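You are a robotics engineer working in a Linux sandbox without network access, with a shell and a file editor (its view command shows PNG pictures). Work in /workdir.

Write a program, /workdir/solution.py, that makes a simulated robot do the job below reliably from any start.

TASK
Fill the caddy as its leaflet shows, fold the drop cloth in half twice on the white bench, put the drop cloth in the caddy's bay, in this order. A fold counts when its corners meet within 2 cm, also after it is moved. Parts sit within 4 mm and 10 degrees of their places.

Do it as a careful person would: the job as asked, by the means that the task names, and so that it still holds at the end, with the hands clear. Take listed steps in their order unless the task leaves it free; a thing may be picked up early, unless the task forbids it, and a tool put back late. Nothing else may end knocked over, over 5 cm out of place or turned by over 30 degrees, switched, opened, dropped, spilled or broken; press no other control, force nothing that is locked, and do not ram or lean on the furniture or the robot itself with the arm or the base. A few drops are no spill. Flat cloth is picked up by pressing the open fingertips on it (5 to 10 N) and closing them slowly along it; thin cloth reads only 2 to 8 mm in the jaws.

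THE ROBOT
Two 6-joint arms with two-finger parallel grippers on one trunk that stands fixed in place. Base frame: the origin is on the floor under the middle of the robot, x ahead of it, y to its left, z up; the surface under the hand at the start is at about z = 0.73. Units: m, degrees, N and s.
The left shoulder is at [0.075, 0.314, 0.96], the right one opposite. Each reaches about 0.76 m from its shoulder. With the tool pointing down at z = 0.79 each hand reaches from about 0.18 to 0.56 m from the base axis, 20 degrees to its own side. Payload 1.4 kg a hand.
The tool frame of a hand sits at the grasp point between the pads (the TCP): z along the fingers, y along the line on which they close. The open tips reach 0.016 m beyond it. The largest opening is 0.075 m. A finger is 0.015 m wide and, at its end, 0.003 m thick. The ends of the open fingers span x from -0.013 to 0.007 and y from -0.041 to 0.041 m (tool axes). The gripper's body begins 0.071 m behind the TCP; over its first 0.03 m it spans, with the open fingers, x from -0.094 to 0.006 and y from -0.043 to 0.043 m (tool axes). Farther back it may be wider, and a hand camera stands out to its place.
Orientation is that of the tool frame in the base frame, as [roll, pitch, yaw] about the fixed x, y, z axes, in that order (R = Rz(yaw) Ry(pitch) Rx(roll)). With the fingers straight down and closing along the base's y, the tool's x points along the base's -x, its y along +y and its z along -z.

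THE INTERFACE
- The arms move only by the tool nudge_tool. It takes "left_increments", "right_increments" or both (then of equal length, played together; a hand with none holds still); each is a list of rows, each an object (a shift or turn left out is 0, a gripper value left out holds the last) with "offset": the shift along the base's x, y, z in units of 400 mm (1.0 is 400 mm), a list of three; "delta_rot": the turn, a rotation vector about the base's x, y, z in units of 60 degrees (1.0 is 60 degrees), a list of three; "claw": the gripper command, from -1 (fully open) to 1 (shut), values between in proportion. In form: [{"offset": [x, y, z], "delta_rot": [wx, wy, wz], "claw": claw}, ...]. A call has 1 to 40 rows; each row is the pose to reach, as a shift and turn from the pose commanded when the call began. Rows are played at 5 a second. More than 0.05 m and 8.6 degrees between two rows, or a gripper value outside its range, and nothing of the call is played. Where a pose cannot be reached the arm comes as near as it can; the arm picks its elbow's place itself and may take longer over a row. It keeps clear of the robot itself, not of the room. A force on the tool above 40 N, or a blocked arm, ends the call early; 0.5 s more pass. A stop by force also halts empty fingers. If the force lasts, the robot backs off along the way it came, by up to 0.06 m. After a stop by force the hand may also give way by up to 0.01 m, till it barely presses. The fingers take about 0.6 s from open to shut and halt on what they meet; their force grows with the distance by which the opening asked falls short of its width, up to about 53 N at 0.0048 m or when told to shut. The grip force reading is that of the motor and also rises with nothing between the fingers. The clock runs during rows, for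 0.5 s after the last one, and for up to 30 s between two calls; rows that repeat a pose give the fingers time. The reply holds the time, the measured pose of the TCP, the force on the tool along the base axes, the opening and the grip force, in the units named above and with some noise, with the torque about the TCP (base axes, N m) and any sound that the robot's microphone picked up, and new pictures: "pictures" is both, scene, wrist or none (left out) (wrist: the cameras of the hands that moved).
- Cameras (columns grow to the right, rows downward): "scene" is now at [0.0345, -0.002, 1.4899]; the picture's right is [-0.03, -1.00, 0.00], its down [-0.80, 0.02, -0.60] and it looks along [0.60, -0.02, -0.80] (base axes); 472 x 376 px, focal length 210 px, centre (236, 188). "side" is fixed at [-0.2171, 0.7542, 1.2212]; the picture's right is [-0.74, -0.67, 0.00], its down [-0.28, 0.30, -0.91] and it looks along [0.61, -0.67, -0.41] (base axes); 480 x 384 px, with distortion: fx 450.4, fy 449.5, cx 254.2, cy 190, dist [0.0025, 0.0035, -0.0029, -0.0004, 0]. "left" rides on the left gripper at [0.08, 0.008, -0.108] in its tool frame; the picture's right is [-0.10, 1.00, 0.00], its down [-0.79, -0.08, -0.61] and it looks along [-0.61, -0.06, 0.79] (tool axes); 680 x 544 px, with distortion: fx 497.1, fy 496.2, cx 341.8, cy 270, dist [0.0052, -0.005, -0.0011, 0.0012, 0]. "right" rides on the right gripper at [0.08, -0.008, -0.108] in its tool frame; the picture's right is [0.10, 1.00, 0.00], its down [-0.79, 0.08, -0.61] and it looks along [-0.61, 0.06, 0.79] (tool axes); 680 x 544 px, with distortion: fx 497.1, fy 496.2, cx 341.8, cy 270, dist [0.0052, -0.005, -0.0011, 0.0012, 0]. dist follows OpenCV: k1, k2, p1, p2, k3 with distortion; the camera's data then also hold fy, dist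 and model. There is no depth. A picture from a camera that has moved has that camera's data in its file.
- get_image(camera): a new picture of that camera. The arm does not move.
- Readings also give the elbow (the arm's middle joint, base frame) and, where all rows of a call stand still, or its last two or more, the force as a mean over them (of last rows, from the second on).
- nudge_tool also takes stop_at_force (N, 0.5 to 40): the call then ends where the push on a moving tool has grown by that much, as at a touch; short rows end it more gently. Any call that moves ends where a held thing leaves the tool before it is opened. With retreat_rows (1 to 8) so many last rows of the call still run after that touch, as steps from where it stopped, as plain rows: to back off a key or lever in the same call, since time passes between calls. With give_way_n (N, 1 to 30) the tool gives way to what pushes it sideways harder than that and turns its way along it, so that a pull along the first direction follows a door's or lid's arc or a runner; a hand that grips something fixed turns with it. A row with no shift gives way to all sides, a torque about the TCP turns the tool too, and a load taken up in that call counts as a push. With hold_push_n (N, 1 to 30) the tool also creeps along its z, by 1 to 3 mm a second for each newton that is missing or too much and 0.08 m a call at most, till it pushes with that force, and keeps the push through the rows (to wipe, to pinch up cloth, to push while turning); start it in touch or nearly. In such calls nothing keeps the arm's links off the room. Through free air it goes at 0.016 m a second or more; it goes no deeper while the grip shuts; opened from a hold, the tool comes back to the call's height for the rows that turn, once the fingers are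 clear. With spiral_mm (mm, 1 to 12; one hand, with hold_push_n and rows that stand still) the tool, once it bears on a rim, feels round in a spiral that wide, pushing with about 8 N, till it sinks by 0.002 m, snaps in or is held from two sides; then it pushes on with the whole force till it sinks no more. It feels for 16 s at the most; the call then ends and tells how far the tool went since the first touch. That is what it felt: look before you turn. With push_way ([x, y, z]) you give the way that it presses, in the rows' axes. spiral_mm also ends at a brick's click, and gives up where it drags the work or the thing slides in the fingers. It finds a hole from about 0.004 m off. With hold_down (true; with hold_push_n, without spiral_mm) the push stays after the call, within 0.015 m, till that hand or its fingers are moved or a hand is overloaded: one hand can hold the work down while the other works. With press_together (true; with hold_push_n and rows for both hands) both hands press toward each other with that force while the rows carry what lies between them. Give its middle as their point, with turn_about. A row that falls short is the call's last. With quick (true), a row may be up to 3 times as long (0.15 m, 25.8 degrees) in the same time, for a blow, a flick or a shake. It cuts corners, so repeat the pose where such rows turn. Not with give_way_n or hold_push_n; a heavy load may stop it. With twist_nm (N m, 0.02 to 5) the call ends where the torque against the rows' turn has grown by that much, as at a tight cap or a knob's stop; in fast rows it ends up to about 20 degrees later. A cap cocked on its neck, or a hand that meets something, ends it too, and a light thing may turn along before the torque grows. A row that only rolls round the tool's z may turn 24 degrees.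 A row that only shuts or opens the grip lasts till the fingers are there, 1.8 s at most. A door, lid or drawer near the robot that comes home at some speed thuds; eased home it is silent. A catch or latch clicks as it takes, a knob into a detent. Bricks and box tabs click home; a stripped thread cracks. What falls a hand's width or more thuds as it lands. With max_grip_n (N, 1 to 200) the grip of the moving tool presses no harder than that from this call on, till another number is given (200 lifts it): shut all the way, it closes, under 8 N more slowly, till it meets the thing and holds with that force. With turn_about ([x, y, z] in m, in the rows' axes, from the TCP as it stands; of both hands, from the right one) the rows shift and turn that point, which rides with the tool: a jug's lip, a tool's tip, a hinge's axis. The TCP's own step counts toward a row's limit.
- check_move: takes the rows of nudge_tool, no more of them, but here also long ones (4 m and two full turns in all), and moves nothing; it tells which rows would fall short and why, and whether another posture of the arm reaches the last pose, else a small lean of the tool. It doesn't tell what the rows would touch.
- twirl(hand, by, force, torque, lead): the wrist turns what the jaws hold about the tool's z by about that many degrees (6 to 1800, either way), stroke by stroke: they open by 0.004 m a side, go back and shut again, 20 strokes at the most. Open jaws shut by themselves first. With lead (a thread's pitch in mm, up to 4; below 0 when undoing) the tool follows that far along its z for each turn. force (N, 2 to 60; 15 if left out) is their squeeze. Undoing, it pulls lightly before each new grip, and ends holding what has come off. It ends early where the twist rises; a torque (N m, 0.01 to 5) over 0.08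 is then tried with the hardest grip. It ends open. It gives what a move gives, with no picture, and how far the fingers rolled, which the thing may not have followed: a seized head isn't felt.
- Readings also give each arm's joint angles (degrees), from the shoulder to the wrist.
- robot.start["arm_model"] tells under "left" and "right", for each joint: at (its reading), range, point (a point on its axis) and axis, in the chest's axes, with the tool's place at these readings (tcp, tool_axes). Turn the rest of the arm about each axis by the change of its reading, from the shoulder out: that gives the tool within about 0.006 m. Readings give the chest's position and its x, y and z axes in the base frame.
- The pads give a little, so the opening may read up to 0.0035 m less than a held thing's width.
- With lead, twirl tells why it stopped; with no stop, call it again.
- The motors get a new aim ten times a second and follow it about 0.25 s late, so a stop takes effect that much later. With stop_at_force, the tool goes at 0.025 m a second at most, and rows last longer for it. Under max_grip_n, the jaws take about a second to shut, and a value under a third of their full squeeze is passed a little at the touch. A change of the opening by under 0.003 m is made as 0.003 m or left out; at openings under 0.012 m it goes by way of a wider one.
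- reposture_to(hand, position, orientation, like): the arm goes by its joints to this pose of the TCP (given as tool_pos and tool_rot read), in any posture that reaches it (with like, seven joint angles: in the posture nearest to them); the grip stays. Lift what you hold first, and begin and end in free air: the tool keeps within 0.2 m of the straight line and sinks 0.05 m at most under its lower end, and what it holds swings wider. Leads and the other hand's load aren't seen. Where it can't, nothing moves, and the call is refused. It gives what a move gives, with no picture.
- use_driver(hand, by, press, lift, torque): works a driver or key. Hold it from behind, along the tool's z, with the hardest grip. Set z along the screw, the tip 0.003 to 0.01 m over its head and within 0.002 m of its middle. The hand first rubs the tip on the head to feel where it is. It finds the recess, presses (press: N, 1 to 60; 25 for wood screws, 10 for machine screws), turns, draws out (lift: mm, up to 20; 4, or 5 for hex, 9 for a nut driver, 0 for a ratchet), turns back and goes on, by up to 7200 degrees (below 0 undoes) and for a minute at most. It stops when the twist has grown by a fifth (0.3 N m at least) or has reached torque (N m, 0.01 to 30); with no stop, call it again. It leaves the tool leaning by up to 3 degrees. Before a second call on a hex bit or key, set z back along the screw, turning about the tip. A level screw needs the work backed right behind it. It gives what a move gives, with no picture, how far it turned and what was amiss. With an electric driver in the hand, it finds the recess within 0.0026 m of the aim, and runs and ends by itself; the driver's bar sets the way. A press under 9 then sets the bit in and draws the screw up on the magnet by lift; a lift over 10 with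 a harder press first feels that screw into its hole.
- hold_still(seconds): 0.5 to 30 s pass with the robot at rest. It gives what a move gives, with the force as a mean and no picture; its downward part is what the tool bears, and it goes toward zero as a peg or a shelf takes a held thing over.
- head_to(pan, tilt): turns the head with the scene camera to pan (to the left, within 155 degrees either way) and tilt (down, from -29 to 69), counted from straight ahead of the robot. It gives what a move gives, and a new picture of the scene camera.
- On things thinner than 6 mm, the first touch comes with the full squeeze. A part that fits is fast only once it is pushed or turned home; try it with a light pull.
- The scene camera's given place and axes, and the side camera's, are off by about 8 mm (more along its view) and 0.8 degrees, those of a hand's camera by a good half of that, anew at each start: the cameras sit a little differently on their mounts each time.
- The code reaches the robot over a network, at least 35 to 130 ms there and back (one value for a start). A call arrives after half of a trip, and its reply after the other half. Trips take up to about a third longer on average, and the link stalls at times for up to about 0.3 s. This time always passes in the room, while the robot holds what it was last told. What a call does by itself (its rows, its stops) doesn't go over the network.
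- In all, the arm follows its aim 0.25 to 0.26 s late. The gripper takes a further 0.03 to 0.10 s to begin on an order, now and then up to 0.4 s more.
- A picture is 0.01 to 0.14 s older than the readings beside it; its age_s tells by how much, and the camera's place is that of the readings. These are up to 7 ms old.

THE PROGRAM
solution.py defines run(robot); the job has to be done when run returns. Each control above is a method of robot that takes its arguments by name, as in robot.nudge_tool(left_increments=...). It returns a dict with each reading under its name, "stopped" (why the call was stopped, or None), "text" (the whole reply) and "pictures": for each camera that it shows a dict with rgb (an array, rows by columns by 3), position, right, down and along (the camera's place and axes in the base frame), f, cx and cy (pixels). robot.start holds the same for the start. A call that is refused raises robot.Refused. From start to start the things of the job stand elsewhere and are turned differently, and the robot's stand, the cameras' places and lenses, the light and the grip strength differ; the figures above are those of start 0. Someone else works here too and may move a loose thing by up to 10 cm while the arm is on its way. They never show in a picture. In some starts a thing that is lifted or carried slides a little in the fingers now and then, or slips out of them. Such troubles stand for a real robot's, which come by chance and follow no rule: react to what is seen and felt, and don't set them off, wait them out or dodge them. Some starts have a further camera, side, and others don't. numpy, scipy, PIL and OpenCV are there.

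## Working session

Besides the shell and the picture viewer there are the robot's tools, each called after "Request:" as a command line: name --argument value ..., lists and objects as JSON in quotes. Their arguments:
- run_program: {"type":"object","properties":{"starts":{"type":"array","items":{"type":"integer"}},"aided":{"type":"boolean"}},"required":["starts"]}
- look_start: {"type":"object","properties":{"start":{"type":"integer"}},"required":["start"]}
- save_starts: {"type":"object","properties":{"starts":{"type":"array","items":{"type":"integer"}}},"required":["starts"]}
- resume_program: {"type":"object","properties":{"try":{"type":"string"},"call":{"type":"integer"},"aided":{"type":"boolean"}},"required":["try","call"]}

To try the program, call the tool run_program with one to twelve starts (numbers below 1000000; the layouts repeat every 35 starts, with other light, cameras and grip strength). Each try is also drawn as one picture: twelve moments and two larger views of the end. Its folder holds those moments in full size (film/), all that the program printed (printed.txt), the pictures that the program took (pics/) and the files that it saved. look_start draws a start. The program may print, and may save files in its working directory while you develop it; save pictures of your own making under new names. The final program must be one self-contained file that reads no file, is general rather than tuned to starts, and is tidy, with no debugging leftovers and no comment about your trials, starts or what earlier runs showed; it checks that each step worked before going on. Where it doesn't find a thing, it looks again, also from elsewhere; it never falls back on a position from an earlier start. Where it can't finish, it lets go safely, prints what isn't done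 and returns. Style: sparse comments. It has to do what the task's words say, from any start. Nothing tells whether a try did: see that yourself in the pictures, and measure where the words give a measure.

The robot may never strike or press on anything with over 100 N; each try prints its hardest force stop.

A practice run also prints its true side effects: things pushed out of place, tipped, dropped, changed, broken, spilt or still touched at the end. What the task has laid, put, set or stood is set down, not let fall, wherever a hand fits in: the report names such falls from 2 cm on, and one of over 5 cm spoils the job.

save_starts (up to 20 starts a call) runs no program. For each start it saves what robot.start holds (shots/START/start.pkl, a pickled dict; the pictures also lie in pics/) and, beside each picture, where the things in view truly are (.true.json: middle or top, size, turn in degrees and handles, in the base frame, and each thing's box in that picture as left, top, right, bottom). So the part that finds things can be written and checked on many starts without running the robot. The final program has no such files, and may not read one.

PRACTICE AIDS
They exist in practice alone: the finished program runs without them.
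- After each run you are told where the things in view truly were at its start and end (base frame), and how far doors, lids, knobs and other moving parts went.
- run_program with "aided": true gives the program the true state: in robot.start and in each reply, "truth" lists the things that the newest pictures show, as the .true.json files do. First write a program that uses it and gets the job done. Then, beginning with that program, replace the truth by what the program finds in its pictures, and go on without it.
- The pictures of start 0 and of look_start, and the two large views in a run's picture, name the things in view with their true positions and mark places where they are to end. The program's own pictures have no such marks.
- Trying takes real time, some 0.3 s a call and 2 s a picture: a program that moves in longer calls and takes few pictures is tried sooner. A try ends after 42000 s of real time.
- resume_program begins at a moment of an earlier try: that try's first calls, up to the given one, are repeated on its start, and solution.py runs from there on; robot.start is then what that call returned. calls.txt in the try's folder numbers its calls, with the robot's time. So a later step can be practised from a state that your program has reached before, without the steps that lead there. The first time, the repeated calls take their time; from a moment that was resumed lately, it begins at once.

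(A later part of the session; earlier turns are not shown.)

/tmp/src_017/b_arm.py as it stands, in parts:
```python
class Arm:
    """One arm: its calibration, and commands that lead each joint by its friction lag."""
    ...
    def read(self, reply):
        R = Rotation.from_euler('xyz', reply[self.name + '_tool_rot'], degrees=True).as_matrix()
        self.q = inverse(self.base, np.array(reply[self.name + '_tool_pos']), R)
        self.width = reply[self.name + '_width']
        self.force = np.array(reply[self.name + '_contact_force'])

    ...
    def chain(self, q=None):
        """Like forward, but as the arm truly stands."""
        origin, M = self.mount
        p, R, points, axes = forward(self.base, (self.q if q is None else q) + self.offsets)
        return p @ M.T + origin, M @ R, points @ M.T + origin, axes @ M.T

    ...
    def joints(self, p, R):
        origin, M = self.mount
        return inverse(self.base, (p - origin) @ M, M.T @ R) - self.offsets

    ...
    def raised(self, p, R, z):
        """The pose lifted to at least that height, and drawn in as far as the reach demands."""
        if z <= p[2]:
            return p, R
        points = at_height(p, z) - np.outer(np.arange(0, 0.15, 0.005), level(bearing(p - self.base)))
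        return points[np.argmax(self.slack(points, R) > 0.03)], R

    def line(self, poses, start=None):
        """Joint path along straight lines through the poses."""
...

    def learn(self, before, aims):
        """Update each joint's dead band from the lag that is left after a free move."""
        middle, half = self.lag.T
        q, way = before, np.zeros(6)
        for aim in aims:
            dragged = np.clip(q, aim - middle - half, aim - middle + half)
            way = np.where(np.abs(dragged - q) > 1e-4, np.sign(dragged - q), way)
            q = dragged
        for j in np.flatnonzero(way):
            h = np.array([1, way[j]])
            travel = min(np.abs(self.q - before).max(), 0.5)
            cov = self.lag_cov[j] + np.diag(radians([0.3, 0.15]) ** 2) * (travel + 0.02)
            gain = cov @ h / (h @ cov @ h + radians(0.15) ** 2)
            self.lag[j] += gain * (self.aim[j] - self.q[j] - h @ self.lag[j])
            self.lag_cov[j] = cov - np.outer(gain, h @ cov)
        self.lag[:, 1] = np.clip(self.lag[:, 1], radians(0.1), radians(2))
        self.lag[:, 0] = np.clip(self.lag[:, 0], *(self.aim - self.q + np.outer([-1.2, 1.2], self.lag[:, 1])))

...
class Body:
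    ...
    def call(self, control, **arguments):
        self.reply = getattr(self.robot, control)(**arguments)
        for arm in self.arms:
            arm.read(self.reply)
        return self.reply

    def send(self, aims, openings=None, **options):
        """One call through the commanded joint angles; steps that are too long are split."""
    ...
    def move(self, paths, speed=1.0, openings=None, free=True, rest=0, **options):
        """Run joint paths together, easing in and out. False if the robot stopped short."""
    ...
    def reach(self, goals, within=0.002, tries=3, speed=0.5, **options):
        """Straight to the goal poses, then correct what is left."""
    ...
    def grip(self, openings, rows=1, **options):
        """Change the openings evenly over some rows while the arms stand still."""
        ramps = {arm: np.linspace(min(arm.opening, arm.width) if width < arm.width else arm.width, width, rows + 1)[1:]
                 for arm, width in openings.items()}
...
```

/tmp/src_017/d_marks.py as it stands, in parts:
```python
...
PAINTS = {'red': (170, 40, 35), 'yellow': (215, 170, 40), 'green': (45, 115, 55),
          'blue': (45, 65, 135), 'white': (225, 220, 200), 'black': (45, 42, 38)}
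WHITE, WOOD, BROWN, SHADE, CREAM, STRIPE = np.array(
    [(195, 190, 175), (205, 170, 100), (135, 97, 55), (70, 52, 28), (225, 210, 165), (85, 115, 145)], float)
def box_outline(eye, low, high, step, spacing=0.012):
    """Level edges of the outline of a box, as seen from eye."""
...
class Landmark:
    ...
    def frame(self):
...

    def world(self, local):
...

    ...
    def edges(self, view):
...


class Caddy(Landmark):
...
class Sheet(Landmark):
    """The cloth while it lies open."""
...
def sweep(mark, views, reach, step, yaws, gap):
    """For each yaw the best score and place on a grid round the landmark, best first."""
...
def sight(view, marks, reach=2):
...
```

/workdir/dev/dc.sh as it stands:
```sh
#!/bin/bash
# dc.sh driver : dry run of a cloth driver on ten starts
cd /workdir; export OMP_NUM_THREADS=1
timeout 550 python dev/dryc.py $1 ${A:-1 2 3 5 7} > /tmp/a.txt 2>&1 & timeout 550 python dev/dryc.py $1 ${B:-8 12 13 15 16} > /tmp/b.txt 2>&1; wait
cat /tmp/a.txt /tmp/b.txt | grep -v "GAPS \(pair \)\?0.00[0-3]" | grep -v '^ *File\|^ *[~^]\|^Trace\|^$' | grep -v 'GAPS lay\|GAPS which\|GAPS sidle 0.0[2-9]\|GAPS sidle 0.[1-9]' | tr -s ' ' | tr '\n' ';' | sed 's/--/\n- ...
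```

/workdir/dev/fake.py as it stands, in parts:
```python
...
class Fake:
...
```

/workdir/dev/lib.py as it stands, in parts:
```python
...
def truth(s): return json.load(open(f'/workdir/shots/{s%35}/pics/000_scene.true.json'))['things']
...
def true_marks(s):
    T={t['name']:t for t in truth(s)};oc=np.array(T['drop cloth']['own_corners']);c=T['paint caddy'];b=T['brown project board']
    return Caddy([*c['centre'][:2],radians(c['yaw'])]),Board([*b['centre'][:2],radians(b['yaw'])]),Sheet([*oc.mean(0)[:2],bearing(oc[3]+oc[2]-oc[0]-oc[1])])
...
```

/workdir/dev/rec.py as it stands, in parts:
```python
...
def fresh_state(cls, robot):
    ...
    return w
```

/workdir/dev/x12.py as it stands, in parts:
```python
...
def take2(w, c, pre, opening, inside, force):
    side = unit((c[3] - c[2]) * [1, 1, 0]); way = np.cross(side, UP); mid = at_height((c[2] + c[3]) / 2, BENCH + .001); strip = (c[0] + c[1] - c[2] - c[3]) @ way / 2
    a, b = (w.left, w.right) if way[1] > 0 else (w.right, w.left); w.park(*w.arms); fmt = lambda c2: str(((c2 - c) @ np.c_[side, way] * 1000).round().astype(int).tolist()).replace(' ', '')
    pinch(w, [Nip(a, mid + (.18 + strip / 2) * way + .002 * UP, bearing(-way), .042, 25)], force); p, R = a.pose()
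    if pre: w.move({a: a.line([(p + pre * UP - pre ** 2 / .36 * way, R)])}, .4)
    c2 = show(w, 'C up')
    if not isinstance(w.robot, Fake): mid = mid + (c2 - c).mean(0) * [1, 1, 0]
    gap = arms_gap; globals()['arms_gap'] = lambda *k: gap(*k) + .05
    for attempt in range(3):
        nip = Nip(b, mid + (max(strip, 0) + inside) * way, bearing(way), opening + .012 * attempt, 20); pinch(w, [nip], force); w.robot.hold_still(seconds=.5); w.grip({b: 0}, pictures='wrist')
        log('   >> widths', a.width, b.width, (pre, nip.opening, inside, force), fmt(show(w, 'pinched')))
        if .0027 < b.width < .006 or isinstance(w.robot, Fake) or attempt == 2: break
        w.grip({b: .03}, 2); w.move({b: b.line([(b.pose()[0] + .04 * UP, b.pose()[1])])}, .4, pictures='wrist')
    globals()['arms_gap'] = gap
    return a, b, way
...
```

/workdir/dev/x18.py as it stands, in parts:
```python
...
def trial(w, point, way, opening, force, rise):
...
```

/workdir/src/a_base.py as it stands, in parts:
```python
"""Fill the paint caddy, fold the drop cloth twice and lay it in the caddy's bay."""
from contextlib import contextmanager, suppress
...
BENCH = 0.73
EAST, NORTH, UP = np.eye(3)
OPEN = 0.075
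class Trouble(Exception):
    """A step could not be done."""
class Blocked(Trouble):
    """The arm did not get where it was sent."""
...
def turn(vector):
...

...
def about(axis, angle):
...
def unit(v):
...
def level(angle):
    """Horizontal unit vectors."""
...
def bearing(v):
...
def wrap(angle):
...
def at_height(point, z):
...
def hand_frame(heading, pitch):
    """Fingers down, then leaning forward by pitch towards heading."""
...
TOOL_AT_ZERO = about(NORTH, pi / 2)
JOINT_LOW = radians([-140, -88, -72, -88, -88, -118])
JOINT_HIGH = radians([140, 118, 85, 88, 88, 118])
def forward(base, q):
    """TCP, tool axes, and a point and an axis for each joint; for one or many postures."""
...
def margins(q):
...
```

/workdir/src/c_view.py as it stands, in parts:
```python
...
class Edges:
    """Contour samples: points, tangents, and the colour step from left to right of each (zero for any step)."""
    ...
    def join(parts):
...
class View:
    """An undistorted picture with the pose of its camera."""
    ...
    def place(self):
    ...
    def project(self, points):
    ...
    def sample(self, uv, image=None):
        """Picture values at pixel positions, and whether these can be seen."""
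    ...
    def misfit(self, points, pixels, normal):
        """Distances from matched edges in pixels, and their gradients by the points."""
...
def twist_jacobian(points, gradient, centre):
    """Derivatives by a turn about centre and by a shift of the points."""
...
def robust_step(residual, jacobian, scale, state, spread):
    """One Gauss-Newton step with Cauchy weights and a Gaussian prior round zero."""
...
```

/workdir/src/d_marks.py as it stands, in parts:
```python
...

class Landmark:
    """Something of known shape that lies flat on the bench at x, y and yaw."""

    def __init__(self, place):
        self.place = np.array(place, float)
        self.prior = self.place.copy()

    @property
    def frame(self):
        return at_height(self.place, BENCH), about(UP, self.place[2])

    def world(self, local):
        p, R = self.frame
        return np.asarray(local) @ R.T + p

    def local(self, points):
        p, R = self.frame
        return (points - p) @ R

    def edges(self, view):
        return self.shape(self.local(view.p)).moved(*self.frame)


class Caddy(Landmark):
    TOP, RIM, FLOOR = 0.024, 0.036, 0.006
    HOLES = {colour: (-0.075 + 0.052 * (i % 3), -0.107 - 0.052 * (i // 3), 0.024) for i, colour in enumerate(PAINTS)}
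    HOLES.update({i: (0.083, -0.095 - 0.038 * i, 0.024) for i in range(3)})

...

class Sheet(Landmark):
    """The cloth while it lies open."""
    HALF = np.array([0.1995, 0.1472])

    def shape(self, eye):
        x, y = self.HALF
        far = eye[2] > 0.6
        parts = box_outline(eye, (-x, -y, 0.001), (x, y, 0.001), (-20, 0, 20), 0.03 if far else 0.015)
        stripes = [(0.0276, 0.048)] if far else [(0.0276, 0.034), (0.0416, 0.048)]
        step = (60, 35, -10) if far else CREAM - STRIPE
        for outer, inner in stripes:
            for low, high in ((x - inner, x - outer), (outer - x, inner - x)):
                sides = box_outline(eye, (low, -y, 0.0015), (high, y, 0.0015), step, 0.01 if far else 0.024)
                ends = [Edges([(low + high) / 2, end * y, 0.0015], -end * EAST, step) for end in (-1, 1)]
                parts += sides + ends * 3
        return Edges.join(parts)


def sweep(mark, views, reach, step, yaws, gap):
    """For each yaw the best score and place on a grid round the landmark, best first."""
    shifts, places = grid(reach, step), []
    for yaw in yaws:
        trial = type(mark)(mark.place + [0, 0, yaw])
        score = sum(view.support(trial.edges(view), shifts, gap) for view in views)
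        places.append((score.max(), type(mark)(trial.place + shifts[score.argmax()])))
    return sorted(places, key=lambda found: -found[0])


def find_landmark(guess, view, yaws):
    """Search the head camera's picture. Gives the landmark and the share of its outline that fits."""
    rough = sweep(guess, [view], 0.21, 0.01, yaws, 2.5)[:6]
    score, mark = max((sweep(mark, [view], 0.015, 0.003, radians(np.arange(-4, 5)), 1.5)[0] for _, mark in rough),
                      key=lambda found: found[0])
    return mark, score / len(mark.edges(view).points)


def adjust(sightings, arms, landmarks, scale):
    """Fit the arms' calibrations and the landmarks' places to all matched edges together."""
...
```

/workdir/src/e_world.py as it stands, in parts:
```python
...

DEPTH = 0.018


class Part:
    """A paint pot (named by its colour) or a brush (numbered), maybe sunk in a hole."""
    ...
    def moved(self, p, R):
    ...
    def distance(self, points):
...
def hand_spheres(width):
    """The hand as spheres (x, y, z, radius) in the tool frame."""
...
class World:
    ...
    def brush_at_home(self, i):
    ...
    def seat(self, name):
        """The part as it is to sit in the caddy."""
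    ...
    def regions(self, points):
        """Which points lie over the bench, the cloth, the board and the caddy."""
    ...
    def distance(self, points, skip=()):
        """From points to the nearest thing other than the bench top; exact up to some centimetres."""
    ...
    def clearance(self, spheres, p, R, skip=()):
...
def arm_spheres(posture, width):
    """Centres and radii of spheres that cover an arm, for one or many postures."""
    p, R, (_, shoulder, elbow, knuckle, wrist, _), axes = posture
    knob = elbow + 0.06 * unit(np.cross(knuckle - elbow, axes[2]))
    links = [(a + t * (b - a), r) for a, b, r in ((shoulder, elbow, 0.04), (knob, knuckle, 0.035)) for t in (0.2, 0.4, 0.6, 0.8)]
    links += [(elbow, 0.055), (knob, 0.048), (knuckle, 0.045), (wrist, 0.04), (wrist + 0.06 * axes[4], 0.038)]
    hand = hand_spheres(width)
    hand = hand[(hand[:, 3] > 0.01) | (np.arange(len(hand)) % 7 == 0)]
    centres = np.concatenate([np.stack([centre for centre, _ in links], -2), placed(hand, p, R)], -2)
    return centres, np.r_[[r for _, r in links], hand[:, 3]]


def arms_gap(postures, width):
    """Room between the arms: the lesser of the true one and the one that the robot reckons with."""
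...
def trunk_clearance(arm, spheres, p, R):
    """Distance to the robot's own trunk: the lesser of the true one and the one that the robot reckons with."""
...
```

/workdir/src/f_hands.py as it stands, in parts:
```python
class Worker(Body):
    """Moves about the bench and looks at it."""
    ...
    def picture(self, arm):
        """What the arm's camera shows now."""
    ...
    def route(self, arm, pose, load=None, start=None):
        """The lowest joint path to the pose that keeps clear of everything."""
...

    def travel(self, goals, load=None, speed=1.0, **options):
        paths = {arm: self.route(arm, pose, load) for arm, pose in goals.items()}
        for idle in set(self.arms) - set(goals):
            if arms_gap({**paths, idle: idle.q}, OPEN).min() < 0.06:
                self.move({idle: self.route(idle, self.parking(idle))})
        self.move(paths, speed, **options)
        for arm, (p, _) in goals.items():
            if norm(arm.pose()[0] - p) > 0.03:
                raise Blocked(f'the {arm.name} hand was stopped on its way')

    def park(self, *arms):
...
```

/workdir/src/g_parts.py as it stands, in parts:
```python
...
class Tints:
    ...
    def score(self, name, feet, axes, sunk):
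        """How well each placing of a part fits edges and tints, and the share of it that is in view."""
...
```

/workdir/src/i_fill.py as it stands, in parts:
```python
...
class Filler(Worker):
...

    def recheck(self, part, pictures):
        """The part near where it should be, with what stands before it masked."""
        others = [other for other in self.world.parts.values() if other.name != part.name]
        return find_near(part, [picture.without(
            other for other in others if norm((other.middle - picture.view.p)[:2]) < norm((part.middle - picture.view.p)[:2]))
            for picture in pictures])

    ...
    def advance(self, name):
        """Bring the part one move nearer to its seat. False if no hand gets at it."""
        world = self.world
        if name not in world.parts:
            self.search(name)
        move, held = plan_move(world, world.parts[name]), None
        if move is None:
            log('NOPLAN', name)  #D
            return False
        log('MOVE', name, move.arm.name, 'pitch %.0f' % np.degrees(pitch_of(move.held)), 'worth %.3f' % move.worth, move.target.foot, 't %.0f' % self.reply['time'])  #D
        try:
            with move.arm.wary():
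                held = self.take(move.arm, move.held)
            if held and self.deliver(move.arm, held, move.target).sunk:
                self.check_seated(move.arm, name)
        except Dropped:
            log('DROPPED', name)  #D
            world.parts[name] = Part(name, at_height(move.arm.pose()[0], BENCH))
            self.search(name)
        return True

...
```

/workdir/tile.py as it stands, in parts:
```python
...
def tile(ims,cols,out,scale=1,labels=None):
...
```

```bash
cd /workdir && cp -r src src_ctx19 && cat > src/p_cloth.py <<'E'


# ------------------------------------------------------ hands for the cloth

TIP = np.array([0.001, 0, 0.0145])


def attitude(heading, lean, towards=None):
    """A hand's heading, and the level vector by which its fingers lean."""
    heading = np.asarray(heading)
    return np.concatenate([heading[..., None], lean * level(heading if towards is None else towards)[..., :2]], -1)


def attitude_of(R):
    lean = np.arccos(-R[2, 2]) * unit(R[:2, 2])
    return np.r_[bearing(-turn([-lean[1], lean[0], 0]) @ R[:, 0]), lean]


def tip_pose(tips, attitudes):
    """Tool poses whose fingertips rest on these points."""
    heading, x, y = np.moveaxis(attitudes, -1, 0)
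    R = turn(np.stack([y, -x, 0 * x], -1)) @ hand_frame(heading, 0)
    return tips - R @ TIP + UP * 0.0055 * np.abs(R[..., 2, :1]), R


def unwound(arm, point, heading):
    """The heading, within half a turn of the arm's direction to the point."""
    outward = bearing(point - arm.base)
    return outward + wrap(heading - outward)


def present(arm):
    """Where the fingertips are, and the hand's attitude."""
    p, R = arm.pose()
    heading, *lean = attitude_of(R)
    return p + R @ TIP, np.r_[unwound(arm, p, heading), lean]


def shortfalls(world, arm, pose, width):
    """By how much the joints' play and the room round hand and wrist fall short of what is wanted, in metres."""
    q, spheres = arm.joints(*pose), hand_spheres(width)
    spheres = spheres[spheres[:, 2] < -0.01]
    centres, radii = arm_spheres(arm.chain(q), width)
    return [*(0.1 * (0.16 - margins(q))).T, 0.016 - trunk_clearance(arm, spheres, *pose), 0.018 - world.clearance(spheres, *pose),
            0.012 - (world.distance(centres[:, WRIST_SPHERES]) - radii[WRIST_SPHERES]).min(-1)]


def fit_attitudes(world, tips, wishes, weights, width, even=()):
    """Hand poses along the ways of the fingertips, with attitudes as near to the wishes as reach and room allow.

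    The arms in even keep both fingertips at one height. Also gives the worst shortfall.
    """
    arms, wish = list(tips), np.array(list(wishes.values()))

    def judge(x):
        changes = (x - 10).reshape(wish.shape)
        poses = {arm: tip_pose(np.array(tips[arm]), attitudes) for arm, attitudes in zip(arms, wish + changes)}
        lacks = [lack for arm in arms for lack in shortfalls(world, arm, poses[arm], width)]
        if len(arms) > 1:
            lacks.append(0.025 - arms_gap({arm: arm.joints(*poses[arm]) for arm in arms}, width))
        return changes, poses, np.maximum(lacks, 0)

    def residuals(x):
        changes, poses, lacks = judge(x)
        slopes = [30 * poses[arm][1][:, 2, 1] for arm in even]
        bends = 2 * np.diff(changes, axis=1, prepend=changes[:, :1])
        return np.vstack([150 * lacks, *slopes, *(changes * weights).mT, *bends.mT]).T.ravel()

    # The unknowns are kept away from zero because the solver's steps are relative.
    x, count = np.full(wish.size, 10.0), wish.shape[1]
    near = np.eye(count) + np.eye(count, k=-1)
    pattern = np.tile(np.kron(near, np.ones((len(residuals(x)) // count, 3))), len(arms))
    x = least_squares(residuals, x, jac_sparsity=pattern, bounds=(8.9, 11.1), diff_step=1e-3, max_nfev=40, ftol=1e-3).x
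    changes, poses, lacks = judge(x)
    log('   GAPS %.3f' % lacks.max(), np.unravel_index(lacks.argmax(), lacks.shape) if lacks.max() > .004 else '', ' | '.join(' '.join('%d/%d' % (np.degrees(d[0]), np.degrees(norm(d[1:]))) for d in (c[-1:] if count < 5 else c[[3, 6, 9, -1]])) for c in changes))  #D
    return poses, lacks.max()


def first_site(world):
    """Where the cloth is to lie after the first fold: aslant, between caddy and board."""
    caddy = world.caddy.world([(x, y, 0) for x in (-0.105, 0.105) for y in (-0.188, 0.188)])[:, 1].max()
    board = world.board.world([(x, y, 0) for x in (-0.075, 0.075) for y in (-0.145, 0.145)])[:, 1].min()
    middle = np.array([max(0.405, world.sheet.place[0] - 0.075), max(min(0, board - 0.18), caddy + 0.19), 0])
    way = radians(-50)
    return Half([*(middle - 0.1 * level(way))[:2], way])


def second_site(world, right):
    """Where the cloth is to lie after the second fold, so that the right hand gets at its crease and its corners."""
    x, y, yaw = (a.ravel() for a in np.meshgrid(np.arange(0.31, 0.38, 0.015), np.arange(-0.105, 0.12, 0.015), radians(np.arange(-45, 1, 7.5))))

    def at(along, across, height=0):
        return np.c_[x, y, 0 * x + BENCH + height] + along * level(yaw) + across * level(yaw + pi / 2)

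    def lack(tips, heading, lean, towards, width):
        pose = tip_pose(tips, attitude(yaw + radians(heading), radians(lean), yaw + radians(towards)))
        return np.maximum(np.max(shortfalls(world, right, pose, width), 0), 0)

    ground = np.array([at(along, across) for along in np.linspace(-0.01, 0.21, 9) for across in np.linspace(-0.05, 0.155, 9)])
    _, _, board, caddy = world.regions(ground)
    cost = 6 * board.mean(0) + 20 * caddy.mean(0) + 150 * np.maximum(0, 0.012 - world.distance(ground + 0.03 * UP).min(0))
    cost += 100 * np.maximum(0, world.sheet.place[0] - 0.225 - ground[..., 0].min(0))
    cost += np.min([100 * lack(at(0.168, 0.128, 0.009), heading, lean, 60, 0) + lean / 40 + (180 - heading) / 60
                    for heading in (165, 145, 125) for lean in (0, 15, 30, 40)], 0)
    cost += 100 * np.maximum(lack(at(0.03, 0.02, 0.016), 35, 42, 35, 0.07), lack(at(0, 0, 0.04), 35, 42, 35, 0.07))
    best = np.argmin(cost + 2 * np.abs(yaw - radians(-10)) + 10 * np.abs(x - 0.34) + 10 * np.maximum(0, -0.05 - y))
    log('   GAPS SITE %.3f %.3f %.0f cost %.2f' % (x[best], y[best], np.degrees(yaw[best]), cost[best]))  #D
    return Quarter([x[best], y[best], yaw[best]])
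E
cat > src/q_fold.py <<'E'


# -------------------------------------------------------- folding the cloth

EMPTY, FOUR_LAYERS = 0.0008, 0.0038


class Folder(Filler):
    """Folds the cloth by lifting its middle and draping it, and carries it by its corners."""

    def plan(self, tips, wishes, weights, width, even=()):
        poses, lack = fit_attitudes(self.world, tips, wishes, weights, width, even)
        if lack > 0.016:
            raise Trouble('the hands have no room at the cloth')
        return poses

    def stance(self, wishes, firmness, width, even=()):
        """A pose for each wish of fingertips and attitude, clear of a hand that holds the cloth."""
        holding = {arm: present(arm) for arm in self.arms if arm not in wishes and arm.opening == 0}
        tips = {arm: [tip + 0.03 * UP * (arm in even), tip] for arm, (tip, _) in (wishes | holding).items()}
        weights = np.array([[firmness[arm] if arm in wishes else [20] * 3] for arm in tips])
        poses = self.plan(tips, {arm: [wish] * 2 for arm, (_, wish) in (wishes | holding).items()}, weights, width, even)
        return {arm: (poses[arm][0][1], poses[arm][1][1]) for arm in wishes}

    def locate(self, guess, reach, spots, height, lean=0.0):
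        """The cloth near where it is expected. Each hand looks from over its spot along its heading, if need be from elsewhere."""
        for higher, swing in ((0, 0), (0.05, 0.4), (0.05, -0.4)):
            wishes = {arm: (spot + (height + higher) * UP, attitude(heading + swing, lean)) for arm, (spot, heading) in spots.items()}
            with suppress(Trouble):
                goals = self.stance(wishes, dict.fromkeys(wishes, [1, 1, 1]), OPEN)
                self.travel(goals, openings=dict.fromkeys(goals, OPEN), rest=2, pictures='wrist')
                found, share = find_cloth(guess, [self.picture(arm) for arm in goals], reach)
                report(self, 'located', found, share)  #D
                if share > 0.4:
                    return found
        raise Trouble('the cloth does not lie as it should')

    def press_and_close(self, arms, opening, force):
        for _ in range(3):
            self.send({arm: list(np.linspace(arm.aim, arm.pushing(-force * UP), 4)[1:]) for arm in arms},
                      {arm: min(arm.width, opening) for arm in arms}, max_grip_n=200)
            note(self, 'pressed', *arms)  #D
            widest = max(arm.width for arm in arms)
            if self.grip(dict.fromkeys(arms, 0), max(2, round(widest / 0.007))) or max(arm.width for arm in arms) < 0.004:
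                break
        self.send({arm: list(np.linspace(arm.aim, arm.q + arm.lag[:, 0], 3)) for arm in arms}, dict.fromkeys(arms, 0))
        note(self, 'eased', *arms)  #D

    def pinch(self, spots, opening, lean, force):
        """Press the open fingertips on the cloth and close them along it; a hand that gets none tries again further in."""
        for deeper in (0, 0.004, 0.008):
            wishes = {arm: (spot + deeper * level(heading), attitude(heading, radians(lean))) for arm, (spot, heading) in spots.items()}
            poses = self.stance(wishes, dict.fromkeys(wishes, [3, 0.5, 0.5]), 0.04, list(wishes))
            openings = dict.fromkeys(poses, opening + deeper / 2)

            def above(height):
                return {arm: arm.raised(p, R, p[2] + height) for arm, (p, R) in poses.items()}

            if not deeper:
                self.travel(above(0.04), openings=openings)
            self.reach(above(0.016), tries=1, openings=openings)
            self.reach(above(0.007), 0.0012, speed=0.25)
            report(self, 'over', wishes)  #D
            self.move({arm: arm.line([(p - 0.004 * UP, R)]) for arm, (p, R) in poses.items()}, 0.15, free=False)
            self.press_and_close(list(poses), opening + deeper / 2, force)
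            self.move({arm: arm.line([pose]) for arm, pose in above(0.008).items()}, 0.25, rest=1)
            report(self, 'pinched', wishes)  #D
            spots = {arm: spot for arm, spot in spots.items() if arm.width < EMPTY}
            if not spots:
                return
        raise Trouble('the fingers get no hold of the cloth')

    def carry(self, poses, stages):
        """Lead the hands through the poses, in stages that each end at a pose and have a speed."""
        first = 1
        for last, speed in stages:
            for _ in range(3):
                arrived = self.move({arm: arm.line(list(zip(p, R))[first:last + 1]) for arm, (p, R) in poses.items()}, speed, rest=2)
                if min(arm.width for arm in poses) < EMPTY:
                    raise Trouble('the cloth has slipped from the fingers')
                if arrived:
                    break
                first += min(last - first, 1 + sum(norm(p[first:last + 1] - arm.pose()[0], axis=1) for arm, (p, _) in poses.items()).argmin())
            report(self, 'carried', last, poses)  #D
            if max(norm(arm.pose()[0] - p[last]) for arm, (p, _) in poses.items()) > 0.03:
                raise Blocked('the hands were stopped with the cloth')
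            first = last + 1

    def drape(self, hang, goal, way, spin, drag):
        """Lift the cloth till it hangs, turn it, and lay it down along way so that the hands end at goal."""
        starts = {arm: present(arm) for arm in self.arms}
        middle = np.mean([tip for tip, _ in starts.values()], 0)
        begin, top = goal - (hang + drag + 0.02) * way, BENCH + hang + 0.024
        bent, end = at_height(begin + 0.04 * way, top - 0.042), at_height(goal, BENCH + 0.009)
        centres = [at_height(middle, z) for z in (middle[2], BENCH + 0.25 * hang, BENCH + 0.65 * hang)]
        centres += [*np.linspace(at_height(middle, top), at_height(begin, top), 4), at_height(begin, top - 0.012), *np.linspace(bent, end, 5)]
        turns = spin * np.clip((np.arange(13) - 3) / 3, 0, 1)
        trailing = np.outer(np.clip((np.arange(13) - 8) / 4, 0, 1), radians(35) * way)
        tips, wishes = {}, {}
        for arm, (tip, (heading, *lean)) in starts.items():
            tips[arm] = centres + about(UP, turns) @ at_height(tip - middle, 0)
            wishes[arm] = np.c_[heading + turns, (about(UP, turns) @ [*lean, 0] - trailing)[:, :2]]
        weights = np.array([(10, 10, 10)] + [(0.8, 0.4, 0.4)] * 5 + [(1.2, 0.8, 0.8)] * 3 + [(0.8, 0.4, 0.4)] * 4)
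        self.carry(self.plan(tips, wishes, weights, 0), ((3, 0.5), (6, 0.5), (8, 0.25), (12, 0.4)))

    def release(self, arms, aside, opening=0.024):
        """Open the fingers and draw them out of the cloth."""
        self.grip(dict.fromkeys(arms, opening), 2)
        paths = {}
        for arm in arms:
            p, R = arm.pose()
            out = p - 0.025 * R[:, 2] + 0.012 * aside
            paths[arm] = arm.line([(out, R), arm.raised(out + 0.012 * aside, R, out[2] + 0.05)])
        self.move(paths, 0.4)

    def find_sheet(self):
        self.park(*self.arms)
        view = View(self.call('head_to', pan=0, tilt=56)['pictures']['scene'])
        sheet, share = find_landmark(self.world.sheet, view, radians(np.arange(-24, 25, 4)))
        if share < 0.35 or norm(sheet.place[:2] - self.world.sheet.place[:2]) < 0.04:
            sheet = self.world.sheet
        spots = {arm: (sheet.world([0, 0.135 * arm.side, 0]), sheet.place[2] - arm.side * pi / 2) for arm in self.arms}
        return self.locate(sheet, 0.05, spots, 0.2)

    def fold_once(self, sheet):
        """Gives the folded cloth as it lies."""
        site = first_site(self.world)
        yaw, way = site.place[2], level(site.place[2])
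        self.pinch({arm: (sheet.world([-0.002, (Sheet.HALF[1] - 0.016) * arm.side, 0.001]), sheet.place[2] - arm.side * pi / 2)
                    for arm in self.arms}, 0.042, 15, 6)
        self.drape(0.1855, site.world([0.185, 0, 0]), way, yaw - sheet.place[2], 0.03)
        self.release(self.arms, way)
        self.park(self.right)
        return self.locate(site, 0.06, {self.left: (site.world([-0.02, 0, 0]), yaw)}, 0.17)

    def fold_again(self, half):
        """The left hand keeps hold of the new crease. Gives the folded cloth as it lies."""
        site = second_site(self.world, self.right)
        yaw, way = site.place[2], level(site.place[2] + pi / 2)
        self.pinch({self.left: (half.world([0.015, 0, 0.002]), half.place[2])}, 0.045, 25, 11)
        self.pinch({self.right: (half.world([0.168, 0, 0.003]), half.place[2] + pi)}, 0.044, 25, 10)
        self.drape(0.128, site.world([0.0915, 0.135, 0]), way, yaw - half.place[2], 0.025)
        self.release([self.right], way)
        return self.locate(site, 0.05, {self.right: (site.world([-0.01, -0.03, 0]), yaw + 0.7)}, 0.1, 0.3)

    def take_corners(self, quarter):
        """The left hand raises the crease till the corners stand up as a flap, and the right takes them by their faces."""
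        left, right = self.arms
        corner, (crease, held) = quarter.world([0, 0.004, 0]), present(left)
        edge = unit(at_height(crease - 0.012 * level(quarter.place[2]) - corner, 0))
        slant = radians(50)
        heading = bearing(edge) - slant
        base = level(heading)
        length, inset = (crease - corner) @ edge + 0.003, (crease - corner) @ np.cross(edge, UP)
        top = corner + (length * cos(slant) + inset * sin(slant)) * base + (length * sin(slant) - inset * cos(slant) + 0.008) * UP
        spot = corner + 0.034 * base + 0.017 * UP
        poses = self.stance({right: (spot, attitude(heading, radians(45))), left: (top, attitude(heading - 0.3, radians(25), heading + pi))},
                            {right: [2, 2, 2], left: [0.6, 0.6, 0.6]}, 0.07)
        p, R = poses[right]
        self.travel({right: tip_pose(spot - 0.05 * base + 0.06 * UP, attitude_of(R) - np.r_[0, 0.25 * base[:2]])})
        rising = [tip_pose(crease + t * (top - crease), held + t * wrap(attitude_of(poses[left][1]) - held)) for t in (0.25, 0.5, 0.75, 1)]
        self.move({left: left.line(rising)}, 0.4)
        self.reach({left: rising[-1]}, tries=1)
        self.reach({right: (p - 0.032 * base + 0.02 * UP, R)}, tries=1)
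        for deeper in (0, 0.008, 0.016):
            self.reach({right: (p + deeper * base, R)}, tries=2, speed=0.3, openings={right: OPEN})
            self.grip({right: 0}, 6)
            self.send({right: [right.aim] * 2}, {right: 0})
            report(self, 'corners', deeper)  #D
            if right.width > FOUR_LAYERS:
                break
            self.grip({right: OPEN}, 4)
        else:
            raise Trouble('the fingers do not get all corners of the cloth')
        self.move({left: left.line(rising[-2::-1])}, 0.5)
        self.release([left], edge)
        self.park(left)

    def laying(self, goal):
        """The way on which the right hand hangs the cloth and lays it down at goal, and how awkward that is."""
        tip, (heading, *lean) = present(self.right)
        inward = goal.frame[1] @ unit(np.array([0.18, 0.115, 0]))
        end = goal.world([0.02, 0.033, goal.floor + 0.011])
        begin, hanging = end + 0.182 * inward, BENCH + goal.floor + 0.207
        top = hanging + (0.09 if goal.floor else 0.035)
        over = at_height(tip + 0.07 * unit(np.r_[lean, 0]), top)
        tips = [*np.linspace(tip, over, 4), *np.linspace(over, at_height(begin, top), 4)[1:]]
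        tips += [at_height(begin + t * (end - begin), hanging + drop * (end[2] - hanging))
                 for t, drop in ((0, 0), (0.2, 0.15), (0.5, 0.45), (0.8, 0.78), (1, 1))]
        last = unwound(self.right, end, bearing(inward) + pi / 2)
        keys = [np.r_[heading, lean], np.r_[heading, np.multiply(lean, 0.3)], attitude(last, 0.4, bearing(inward)), attitude(last, 0.8, bearing(inward))]
        wishes = np.stack([np.interp(range(12), (0, 3, 6, 8, 11), np.repeat(column, (1, 1, 2, 1))) for column in np.transpose(keys)], 1)
        weights = np.array([(10, 10, 10)] + [(1, 0.4, 0.4)] * 10 + [(1.5, 1, 1)])
        poses, lack = fit_attitudes(self.world, {self.right: tips}, {self.right: wishes}, weights, 0.01)
        change = wrap(attitude_of(poses[self.right][1][-1]) - wishes[-1])
        return 100 * lack + abs(change[0]) + norm(change[1:]), poses, goal

    def lay(self, *goals):
        """Lay the cloth down at the handiest of the goals, and give that."""
        cost, poses, goal = min((self.laying(goal) for goal in goals), key=lambda option: option[0])
        log('   GAPS lay cost %.2f' % cost)  #D
        if cost > 3.5:
            raise Trouble('the hand has no room to lay the cloth down')
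        self.carry(poses, ((3, 0.5), (7, 0.5), (11, 0.35)))
        return goal

    def settle_fold(self, quarter):
        """With the corners evened in the hand, lay the cloth flat on the bench and let it relax."""
        self.lay(quarter)
        self.grip({self.right: 0.026}, 2)
        self.call('hold_still', seconds=1.5)
        report(self, 'bench')  #D
        self.grip({self.right: 0}, 3)
        self.send({self.right: [self.right.aim] * 2}, {self.right: 0})
        report(self, 'corners', 'again')  #D

    def stow(self):
        caddy = self.world.caddy
        goal = self.lay(*(Quarter([*caddy.world([0.065 * side, 0.055 - 0.09 * side, 0])[:2], caddy.place[2] + side * pi / 2], Caddy.FLOOR)
                          for side in (1, -1)))
        self.release([self.right], 0 * UP, 0.016)
        report(self, 'bay')  #D
        middle = goal.world([0.09, 0.065, 0])
        heading = bearing(middle - self.right.base)
        return self.locate(goal, 0.04, {self.right: (middle - 0.08 * level(heading), heading)}, 0.2)
E
python - <<'E'
import re
def sub(f,a,b):
    s=open(f).read(); assert s.count(a)==1,(f,a,s.count(a)); open(f,'w').write(s.replace(a,b))
sub('/workdir/src/e_world.py',"links += [(elbow, 0.055), (knob","links += [(elbow, 0.075), (knob")
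sub('/workdir/src/e_world.py',"DEPTH = 0.018\n","DEPTH = 0.018\nWRIST_SPHERES = slice(10, 13)\n")
sub('/workdir/src/a_base.py',"JOINT_LOW =","STIFFNESS = np.array([80, 80, 80, 10, 10, 10])\nJOINT_LOW =")
sub('/workdir/src/b_arm.py',"    def learn(self, before, aims):",'''    def pushing(self, force):
        """The command with which the fingertips press with this force where they are."""
        p, R, origins, axes = forward(self.base, self.q + self.offsets)
        give = np.cross(axes, p + 0.014 * R[:, 2] - origins) @ force / STIFFNESS
        middle, half = self.lag.T
        return self.q + middle + give + np.clip(give, -half, half)

    def learn(self, before, aims):''')
s=open('/workdir/src/d_marks.py').read()
i=s.index('class Sheet(Landmark)'); j=s.index('def sweep(')
s=s[:i]+'''class Sheet(Landmark):
    """The cloth while it lies open."""
    HALF, STRIPES = np.array([0.1995, 0.1472]), [(0.0276, 0.034), (0.0416, 0.048)]

    def shape(self, eye):
        x, y = self.HALF
        far = eye[2] > 0.6
        parts = box_outline(eye, (-x, -y, 0.001), (x, y, 0.001), (-20, 0, 20), 0.03 if far else 0.015)
        step = (60, 35, -10) if far else CREAM - STRIPE
        for outer, inner in [(0.0276, 0.048)] if far else self.STRIPES:
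            for low, high in ((x - inner, x - outer), (outer - x, inner - x)):
                parts += stripe_outline(eye, (low, -y, 0.0015), (high, y, 0.0015), step, 0.01 if far else 0.024)
        return Edges.join(parts)


class Half(Landmark):
    """The cloth folded once, from the middle of its open edge; x runs to the crease."""
    SPAN, TOP = (-Sheet.HALF[1], Sheet.HALF[1]), 0.0035

    def __init__(self, place, floor=0):
        super().__init__(place)
        self.floor = floor

    def shape(self, eye):
        (right, left), z = self.SPAN, self.floor + self.TOP
        parts = box_outline(eye, (0, right, self.floor + 0.001), (0.195, left, z), (-20, 0, 20), 0.015)
        for low, high in Sheet.STRIPES:
            parts += stripe_outline(eye, (low, right, z), (high, left, z), CREAM - STRIPE, 0.012)
        return Edges.join(parts)


class Quarter(Half):
    """The cloth folded twice, from its corners."""
    SPAN, TOP = (0, 0.135), 0.0075


'''+s[j:]
s=s.replace('''class Landmark:''','''def stripe_outline(eye, low, high, step, spacing):
    """The sides of a stripe along y, and its ends with more weight."""
    ends = [Edges([(low[0] + high[0]) / 2, y, high[2]], way * EAST, step) for y, way in ((low[1], 1), (high[1], -1))]
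    return box_outline(eye, low, high, step, spacing) + ends * 3


class Landmark:''')
s=s.replace('''    def edges(self, view):
        return self.shape(self.local(view.p)).moved(*self.frame)
''','''    def edges(self, view):
        return self.shape(self.local(view.p)).moved(*self.frame)

    def shifted(self, change):
        mark = copy(self)
        mark.place = mark.prior = self.place + change
        return mark
''')
s=s.replace("trial = type(mark)(mark.place + [0, 0, yaw])","trial = mark.shifted([0, 0, yaw])").replace("type(mark)(trial.place + shifts[score.argmax()])","trial.shifted(shifts[score.argmax()])")
s+='''

def find_cloth(guess, views, reach):
    """Fit the cloth to the hand cameras' pictures. Gives it and the share of its visible outline that fits."""
    mark = sweep(guess, views, reach, 0.003, radians(np.arange(-15, 16, 3)), 4)[0][1]
    for within in (8, 6, 4, 4):
        residuals, jacobians = [np.zeros(0)], [np.zeros((0, 3))]
        for view, _, local, pixels, normal in (s for view in views for s in sight(view, [mark], within)):
            residual, gradient = view.misfit(mark.world(local), pixels, normal)
            residuals.append(residual)
            jacobians.append(twist_jacobian(mark.world(local), gradient, mark.frame[0])[:, [3, 4, 2]])
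        residuals = np.concatenate(residuals)
        mark = mark.shifted(robust_step(residuals, np.vstack(jacobians), within / 3, np.zeros(3), np.array([0.01, 0.01, 0.05])))
    visible = sum(view.sample(view.project(mark.edges(view).points)[None])[1].sum() for view in views)
    return mark, len(residuals) / max(visible, 40)
'''
open('/workdir/src/d_marks.py','w').write(s)
sub('/workdir/src/f_hands.py','''    def travel(self, goals, load=None, speed=1.0, **options):
        paths = {arm: self.route(arm, pose, load) for arm, pose in goals.items()}
        for idle in set(self.arms) - set(goals):
            if arms_gap({**paths, idle: idle.q}, OPEN).min() < 0.06:
''','''    def detour(self, arm, pose, other):
        """A joint path to the pose that also keeps clear of the other arm."""
        best = -1, None
        for back in (0, 0.09, 0.18, 0.24):
            via = pose[0] + back * (0.3 * UP - level(bearing(pose[0] - arm.base))), pose[1]
            if trunk_clearance(arm, hand_spheres(OPEN), *via) < 0.012:
                via = pose[0] + back * (0.3 * UP + arm.side * NORTH), pose[1]
            with suppress(Trouble):
                path = self.route(arm, via)
                path = np.vstack([path, arm.line([pose], path[-1])])
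                best = max(best, (arms_gap({arm: path, other: other.q}, 0.05).min(), path), key=lambda option: option[0])
            if best[0] > 0.018:
                break
        log('   GAPS sidle %.3f back %.2f' % (best[0], back))  #D
        if best[0] < 0.005:
            raise Trouble(f'the {other.name} arm is in the way')
        return best[1]

    def travel(self, goals, load=None, speed=1.0, **options):
        """An idle arm makes way, unless it holds something."""
        paths = {arm: self.route(arm, pose, load) for arm, pose in goals.items()}
        for idle in set(self.arms) - set(goals):
            if idle.opening == 0:
                paths = {arm: self.detour(arm, pose, idle) for arm, pose in goals.items()}
            elif arms_gap({**paths, idle: idle.q}, OPEN).min() < 0.06:
''')
sub('/workdir/src/i_fill.py',"""            log('DROPPED', name)  #D
""","""            log('DROPPED', name)  #D
            self.grip({move.arm: OPEN})
""")
E
cat > dev/report.py <<'E'
ints = lambda a: str((1000 * np.asarray(a)).round().astype(int).tolist()).replace(' ', '')
tenths = lambda a: str((1000 * np.asarray(a)).round(1).tolist()).replace(' ', '')
def spread(c): return round(1000 * max(norm(p - q) for p in c for q in c))
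def true_corners(w, cams=None):
    "corners in the program's frame, or None without aid"
    if not w.robot.truth or isinstance(w.robot, Fake): return None
    for c in cams or (('side',) if 'side' in w.robot.start['pictures'] else ('scene',)):
        w.robot.get_image(camera=c)
    return w.mine(np.array(w.robot.truth['drop cloth']['own_corners']))
def report(w, tag, *a):
    t = '%d t%.0f' % (w.robot.n, w.reply['time'])
    if tag == 'over':
        log('  ', t, 'over', [tenths((present(h)[0] - s) @ np.c_[level(x[0]), level(x[0] + pi / 2), UP]) for h, (s, x) in a[0].items()])
        if len(a[0]) == 1 and w.robot.truth and not isinstance(w.robot, Fake): w.robot.get_image(camera=next(iter(a[0])).name)
        return
    if tag == 'carried' and a[0] not in (3, 11, 12): return
    if tag == 'located' and w.robot.truth and not isinstance(w.robot, Fake): c = w.mine(np.array(w.robot.truth['drop cloth']['own_corners']))
    else: c = true_corners(w)
    widths = 'w ' + tenths([h.width for h in w.arms])
    if tag == 'located': w.mark = a[0]; widths = '%s %s share %.2f' % (type(a[0]).__name__, a[0].place, a[1])
    if c is None: return log('   >>', t, tag, widths)
    if tag == 'located':
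        loc = w.mark.local(c); kind = type(w.mark)
        if kind is Sheet: loc -= np.array([[-1, 1, 0], [-1, -1, 0], [1, -1, 0], [1, 1, 0]]) * [*Sheet.HALF, 0]
        if kind is Half: loc -= np.array([[0, 1, 0], [0, -1, 0], [0, -1, 0], [0, 1, 0]]) * [*Sheet.HALF, 0]
        log('   >>', t, tag, widths, tenths(loc[:, :2]), spread(c) if kind is Quarter else ''); w.before = c
    elif tag == 'pinched':
        log('   >>', t, tag, widths, 'moved', ints((c - w.before) @ w.mark.frame[1][:, :2])); w.before = c
    elif tag == 'corners':
        log('   >>', t, tag, a[0], widths, spread(c), ints((c - present(w.right)[0]) @ w.right.pose()[1])); w.robot.get_image(camera='right')
    elif tag == 'bay':
        log('   >>', t, 'BAY', spread(c), ints(w.world.caddy.local(c) - [0, .055, 0]))
    else:
        log('   >>', t, tag, a[0] if a else '', widths, spread(c), ints(c - c.mean(0)), 'z', ints(c[:, 2].min() - BENCH))
def gauge_on(w):
    if not w.robot.truth: return
    oc = np.array(w.first_truth['drop cloth']['own_corners']); true = Sheet([*oc.mean(0)[:2], bearing(oc[3] + oc[2] - oc[0] - oc[1])]); sh = Sheet(w.world.sheet.place)
    w.mine = lambda p: sh.world(true.local(np.array(p)))
E
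cat > dev/x21.py <<'E'
exec(open('/workdir/dev/report.py').read())
def run(robot):
    w = fresh_state(Folder, Recorder(robot)); w.first_truth = dict(w.robot.truth); gauge_on(w); t0 = time.time()
    w.world.parts = {('seat', name): w.world.seat(name) for name in Caddy.HOLES} | {i: w.world.brush_at_home(i) for i in range(3)}
    for c in PAINTS:
        t = w.robot.truth.get(c + ' paint pot')
        if t and not isinstance(robot, Fake): w.world.parts[c] = Part(c, w.mine(t['centre']) - [0, 0, .022])
    if isinstance(robot, Fake): w.world.parts = {name: w.world.seat(name) for name in Caddy.HOLES}
    try:
        quarter = w.fold_again(w.fold_once(w.find_sheet())); w.take_corners(quarter); w.settle_fold(quarter); w.stow(); w.park(*w.arms)
    except Exception: log(traceback.format_exc()); print('ERR')
    finally: log('real %.0f sim %.0f' % (time.time() - t0, w.reply['time']))
E
cat > dev/dryc.py <<'E'
# dry run of a cloth driver with an ideal robot: dryc.py driver start...
exec(open('/workdir/dev/lib.py').read());exec(open('/workdir/dev/fake.py').read());exec(open('/workdir/dev/rec.py').read())
class Recorder:
    def __new__(c,r):return r
exec(open(f'/workdir/dev/{sys.argv[1]}.py').read())
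Arm.learn=lambda *a:None
find_cloth=lambda g,v,r:(g,1.)
find_landmark=lambda g,v,r:(g,1.)
_t=Fake.nudge_tool
def _n(s,**k):
    r=_t(s,**k)
    for h in('left','right'):r[h+'_width']=s.r[h+'_width']=max(.0045,r[h+'_width'])
    return r
Fake.nudge_tool=_n
Worker.picture=lambda s,a:None
def log(*a):
    s=' '.join(map(str,a))
    if os.environ.get('V') or any(k in s for k in ('Trac','real','lean got','bay cost')) or ('GAPS' in s and 'GAPS 0.000' not in s):print(s[-900:] if 'Trac' in s else s[:150])
def note(*a):pass
for START in map(int,sys.argv[2:]):
    print('--',START);run(Fake(START))
E
export OMP_NUM_THREADS=1; time V=1 python dev/dryc.py x21 5
```

```text
-- 5
   GAPS 0.000  0/0 | 6/10
   >> 2 t11 located Sheet [ 0.4567  0.1216 -0.0138] share 1.00
   GAPS 0.000  0/0 | 0/0
   7 t17 over ['[1.1,4.6,4.2]', '[7.1,-8.0,20.3]']
   >> 12 t25 pinched w [4.5,4.5]
   GAPS 0.001  4/6 15/16 11/11 6/36 | 0/1 0/1 0/3 1/7
   >> 13 t28 carried w [4.5,4.5]
   >> 16 t40 carried w [4.5,4.5]
Traceback (most recent call last):
  File "<string>", line 10, in run
  File "/workdir/src/q_fold.py", line 132, in fold_once
    self.release(self.arms, way)
    ~~~~~~~~~~~~^^^^^^^^^^^^^^^^
  File "/workdir/src/q_fold.py", line 113, in release
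    paths[arm] = arm.line([(out, R), arm.raised(out + 0.012 * aside, R, out[2] + 0.05)])
                 ~~~~~~~~^^^^^^^^^^^^^^^^^^^^^^^^^^^^^^^^^^^^^^^^^^^^^^^^^^^^^^^^^^^^^^^
  File "/workdir/src/b_arm.py", line 84, in line
    return self.checked(np.vstack(path))
           ~~~~~~~~~~~~^^^^^^^^^^^^^^^^^
  File "/workdir/src/b_arm.py", line 93, in checked
    raise Trouble(f'the {self.name} hand cannot reach')
Trouble: the left hand cannot reach

ERR
real 2 sim 41
real	0m2.665s
user	0m2.541s
sys	0m0.052s
```

```bash
cd /workdir && python - <<'E'
def sub(f,a,b):
    s=open(f).read(); assert s.count(a)==1,(f,a,s.count(a)); open(f,'w').write(s.replace(a,b))
sub('/workdir/src/q_fold.py',"arm.line([(out, R), arm.raised(out + 0.012 * aside, R, out[2] + 0.05)])","arm.line([arm.raised(out, R, out[2] + height) for height in (0.001, 0.05)])")
E
export OMP_NUM_THREADS=1; time V=1 python dev/dryc.py x21 5 | grep -v '>>\|over'; A="1 2 3 7 10 19" B="8 12 13 15 16" dev/dc.sh x21
```

```text
-- 5
   GAPS 0.000  0/0 | 6/10
   GAPS 0.000  0/0 | 0/0
   GAPS 0.001  4/6 15/16 11/11 6/36 | 0/1 0/1 0/3 1/7
   GAPS 0.000  0/0
   GAPS SITE 0.355 -0.030 -15 cost 0.62
   GAPS 0.000  0/0
   GAPS 0.000  0/0 | 0/0
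   GAPS sidle 0.048 back 0.00
   GAPS 0.001  0/4 0/10 2/16 15/18 | -3/4 -33/18 -26/26 -15/55
   GAPS 0.024 (np.int64(16), np.int64(0)) 0/0 | -1/4
   GAPS 0.024 (np.int64(16), np.int64(0)) 0/0 | -1/4
   GAPS 0.024 (np.int64(16), np.int64(0)) 0/0 | -1/4
Traceback (most recent call last):
  File "<string>", line 10, in run
  File "/workdir/src/q_fold.py", line 144, in fold_again
    return self.locate(site, 0.05, {self.right: (site.world([-0.01, -0.03, 0]), yaw + 0.7)}, 0.1, 0.3)
           ~~~~~~~~~~~^^^^^^^^^^^^^^^^^^^^^^^^^^^^^^^^^^^^^^^^^^^^^^^^^^^^^^^^^^^^^^^^^^^^^^^^^^^^^^^^
  File "/workdir/src/q_fold.py", line 36, in locate
    raise Trouble('the cloth does not lie as it should')
Trouble: the cloth does not lie as it should

ERR
real 6 sim 101

-- 1; SITE 0.340 -0.045 -7 cost 0.96; 0.015 (np.int64(16), np.int64(0)) 0/0 | -1/2; 0.035 (np.int64(7), np.int64(11)) 1/7 -18/19 -27/30 -41/34;real 8 sim 178;
-- 2; SITE 0.355 -0.015 -15 cost 0.62; 0.011 (np.int64(16), np.int64(0)) 0/0 | 0/1; 0.007 (np.int64(7), np.int64(11)) 7/13 -21/17 -28/22 -42/8;real 7 sim 178;
-- 3; SITE 0.340 0.000 -15 cost 0.65; 0.031 (np.int64(16), np.int64(0)) 0/0 | 0/1; 0.031 (np.int64(16), np.int64(0)) 0/0 | 0/1; 0.031 (np.int64(16), np.int64(0)) 0/0 | 0/1; return self.locate(site, 0.05, {self.right: (site.world([-0.01, -0.03, 0]), yaw + 0.7)}, 0.1, 0.3); raise Trouble('the cloth does not lie as it should');Trouble: the cloth does not lie as it should;ERR;real 10 sim 102;
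-- 7; SITE 0.340 0.000 -15 cost 0.84; 0.011 (np.int64(16), np.int64(0)) 0/0 | 0/1; 0.030 (np.int64(7), np.int64(11)) 6/11 -3/4 -7/9 -11/15;real 8 sim 183;
-- 10; SITE 0.340 -0.030 -15 cost 0.76; 0.019 (np.int64(16), np.int64(0)) 0/0 | -1/3; 0.019 (np.int64(16), np.int64(0)) 0/0 | -1/3; 0.019 (np.int64(16), np.int64(0)) 0/0 | -1/3; return self.locate(site, 0.05, {self.right: (site.world([-0.01, -0.03, 0]), yaw + 0.7)}, 0.1, 0.3); raise Trouble('the cloth does not lie as it should');Trouble: the cloth does not lie as it should;ERR;real 7 sim 100;
-- 19; SITE 0.340 -0.030 -15 cost 0.62; 0.022 (np.int64(16), np.int64(0)) 0/0 | -1/3; 0.022 (np.int64(16), np.int64(0)) 0/0 | -1/3; 0.022 (np.int64(16), np.int64(0)) 0/0 | -1/3; return self.locate(site, 0.05, {self.right: (site.world([-0.01, -0.03, 0]), yaw + 0.7)}, 0.1, 0.3); raise Trouble('the cloth does not lie as it should');Trouble: the cloth does not lie as it should;ERR;real 6 sim 100;
-- 8; SITE 0.340 -0.045 -7 cost 0.96; 0.007 (np.int64(16), np.int64(0)) 0/0 | 0/1; 0.027 (np.int64(7), np.int64(11)) 1/6 0/1 -2/5 -3/13;real 8 sim 184;
-- 12; SITE 0.340 -0.045 -7 cost 0.96; 0.014 (np.int64(16), np.int64(0)) 0/0 | 0/2;real 11 sim 177;
-- 13; SITE 0.340 0.045 -7 cost 1.00; 0.024 (np.int64(16), np.int64(0)) 0/0 | -1/3; 0.024 (np.int64(16), np.int64(0)) 0/0 | -1/3; 0.024 (np.int64(16), np.int64(0)) 0/0 | -1/3; return self.locate(site, 0.05, {self.right: (site.world([-0.01, -0.03, 0]), yaw + 0.7)}, 0.1, 0.3); raise Trouble('the cloth does not lie as it should');Trouble: the cloth does not lie as it should;ERR;real 7 sim 101;
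-- 15; SITE 0.340 0.000 -15 cost 0.77; 0.011 (np.int64(16), np.int64(0)) 0/0 | 0/2; 0.004 (np.int64(7), np.int64(11)) 0/12 4/34 -2/17 -9/24;real 8 sim 175;
-- 16; SITE 0.340 -0.045 -7 cost 0.96; 0.022 (np.int64(16), np.int64(0)) 0/0 | 0/0; 0.022 (np.int64(16), np.int64(0)) 0/0 | 0/0; 0.022 (np.int64(16), np.int64(0)) 0/0 | 0/0; return self.locate(site, 0.05, {self.right: (site.world([-0.01, -0.03, 0]), yaw + 0.7)}, 0.1, 0.3); raise Trouble('the cloth does not lie as it should');Trouble: the cloth does not lie as it should;ERR;real 6 sim 100;
real	0m6.113s
user	0m5.969s
sys	0m0.147s
```

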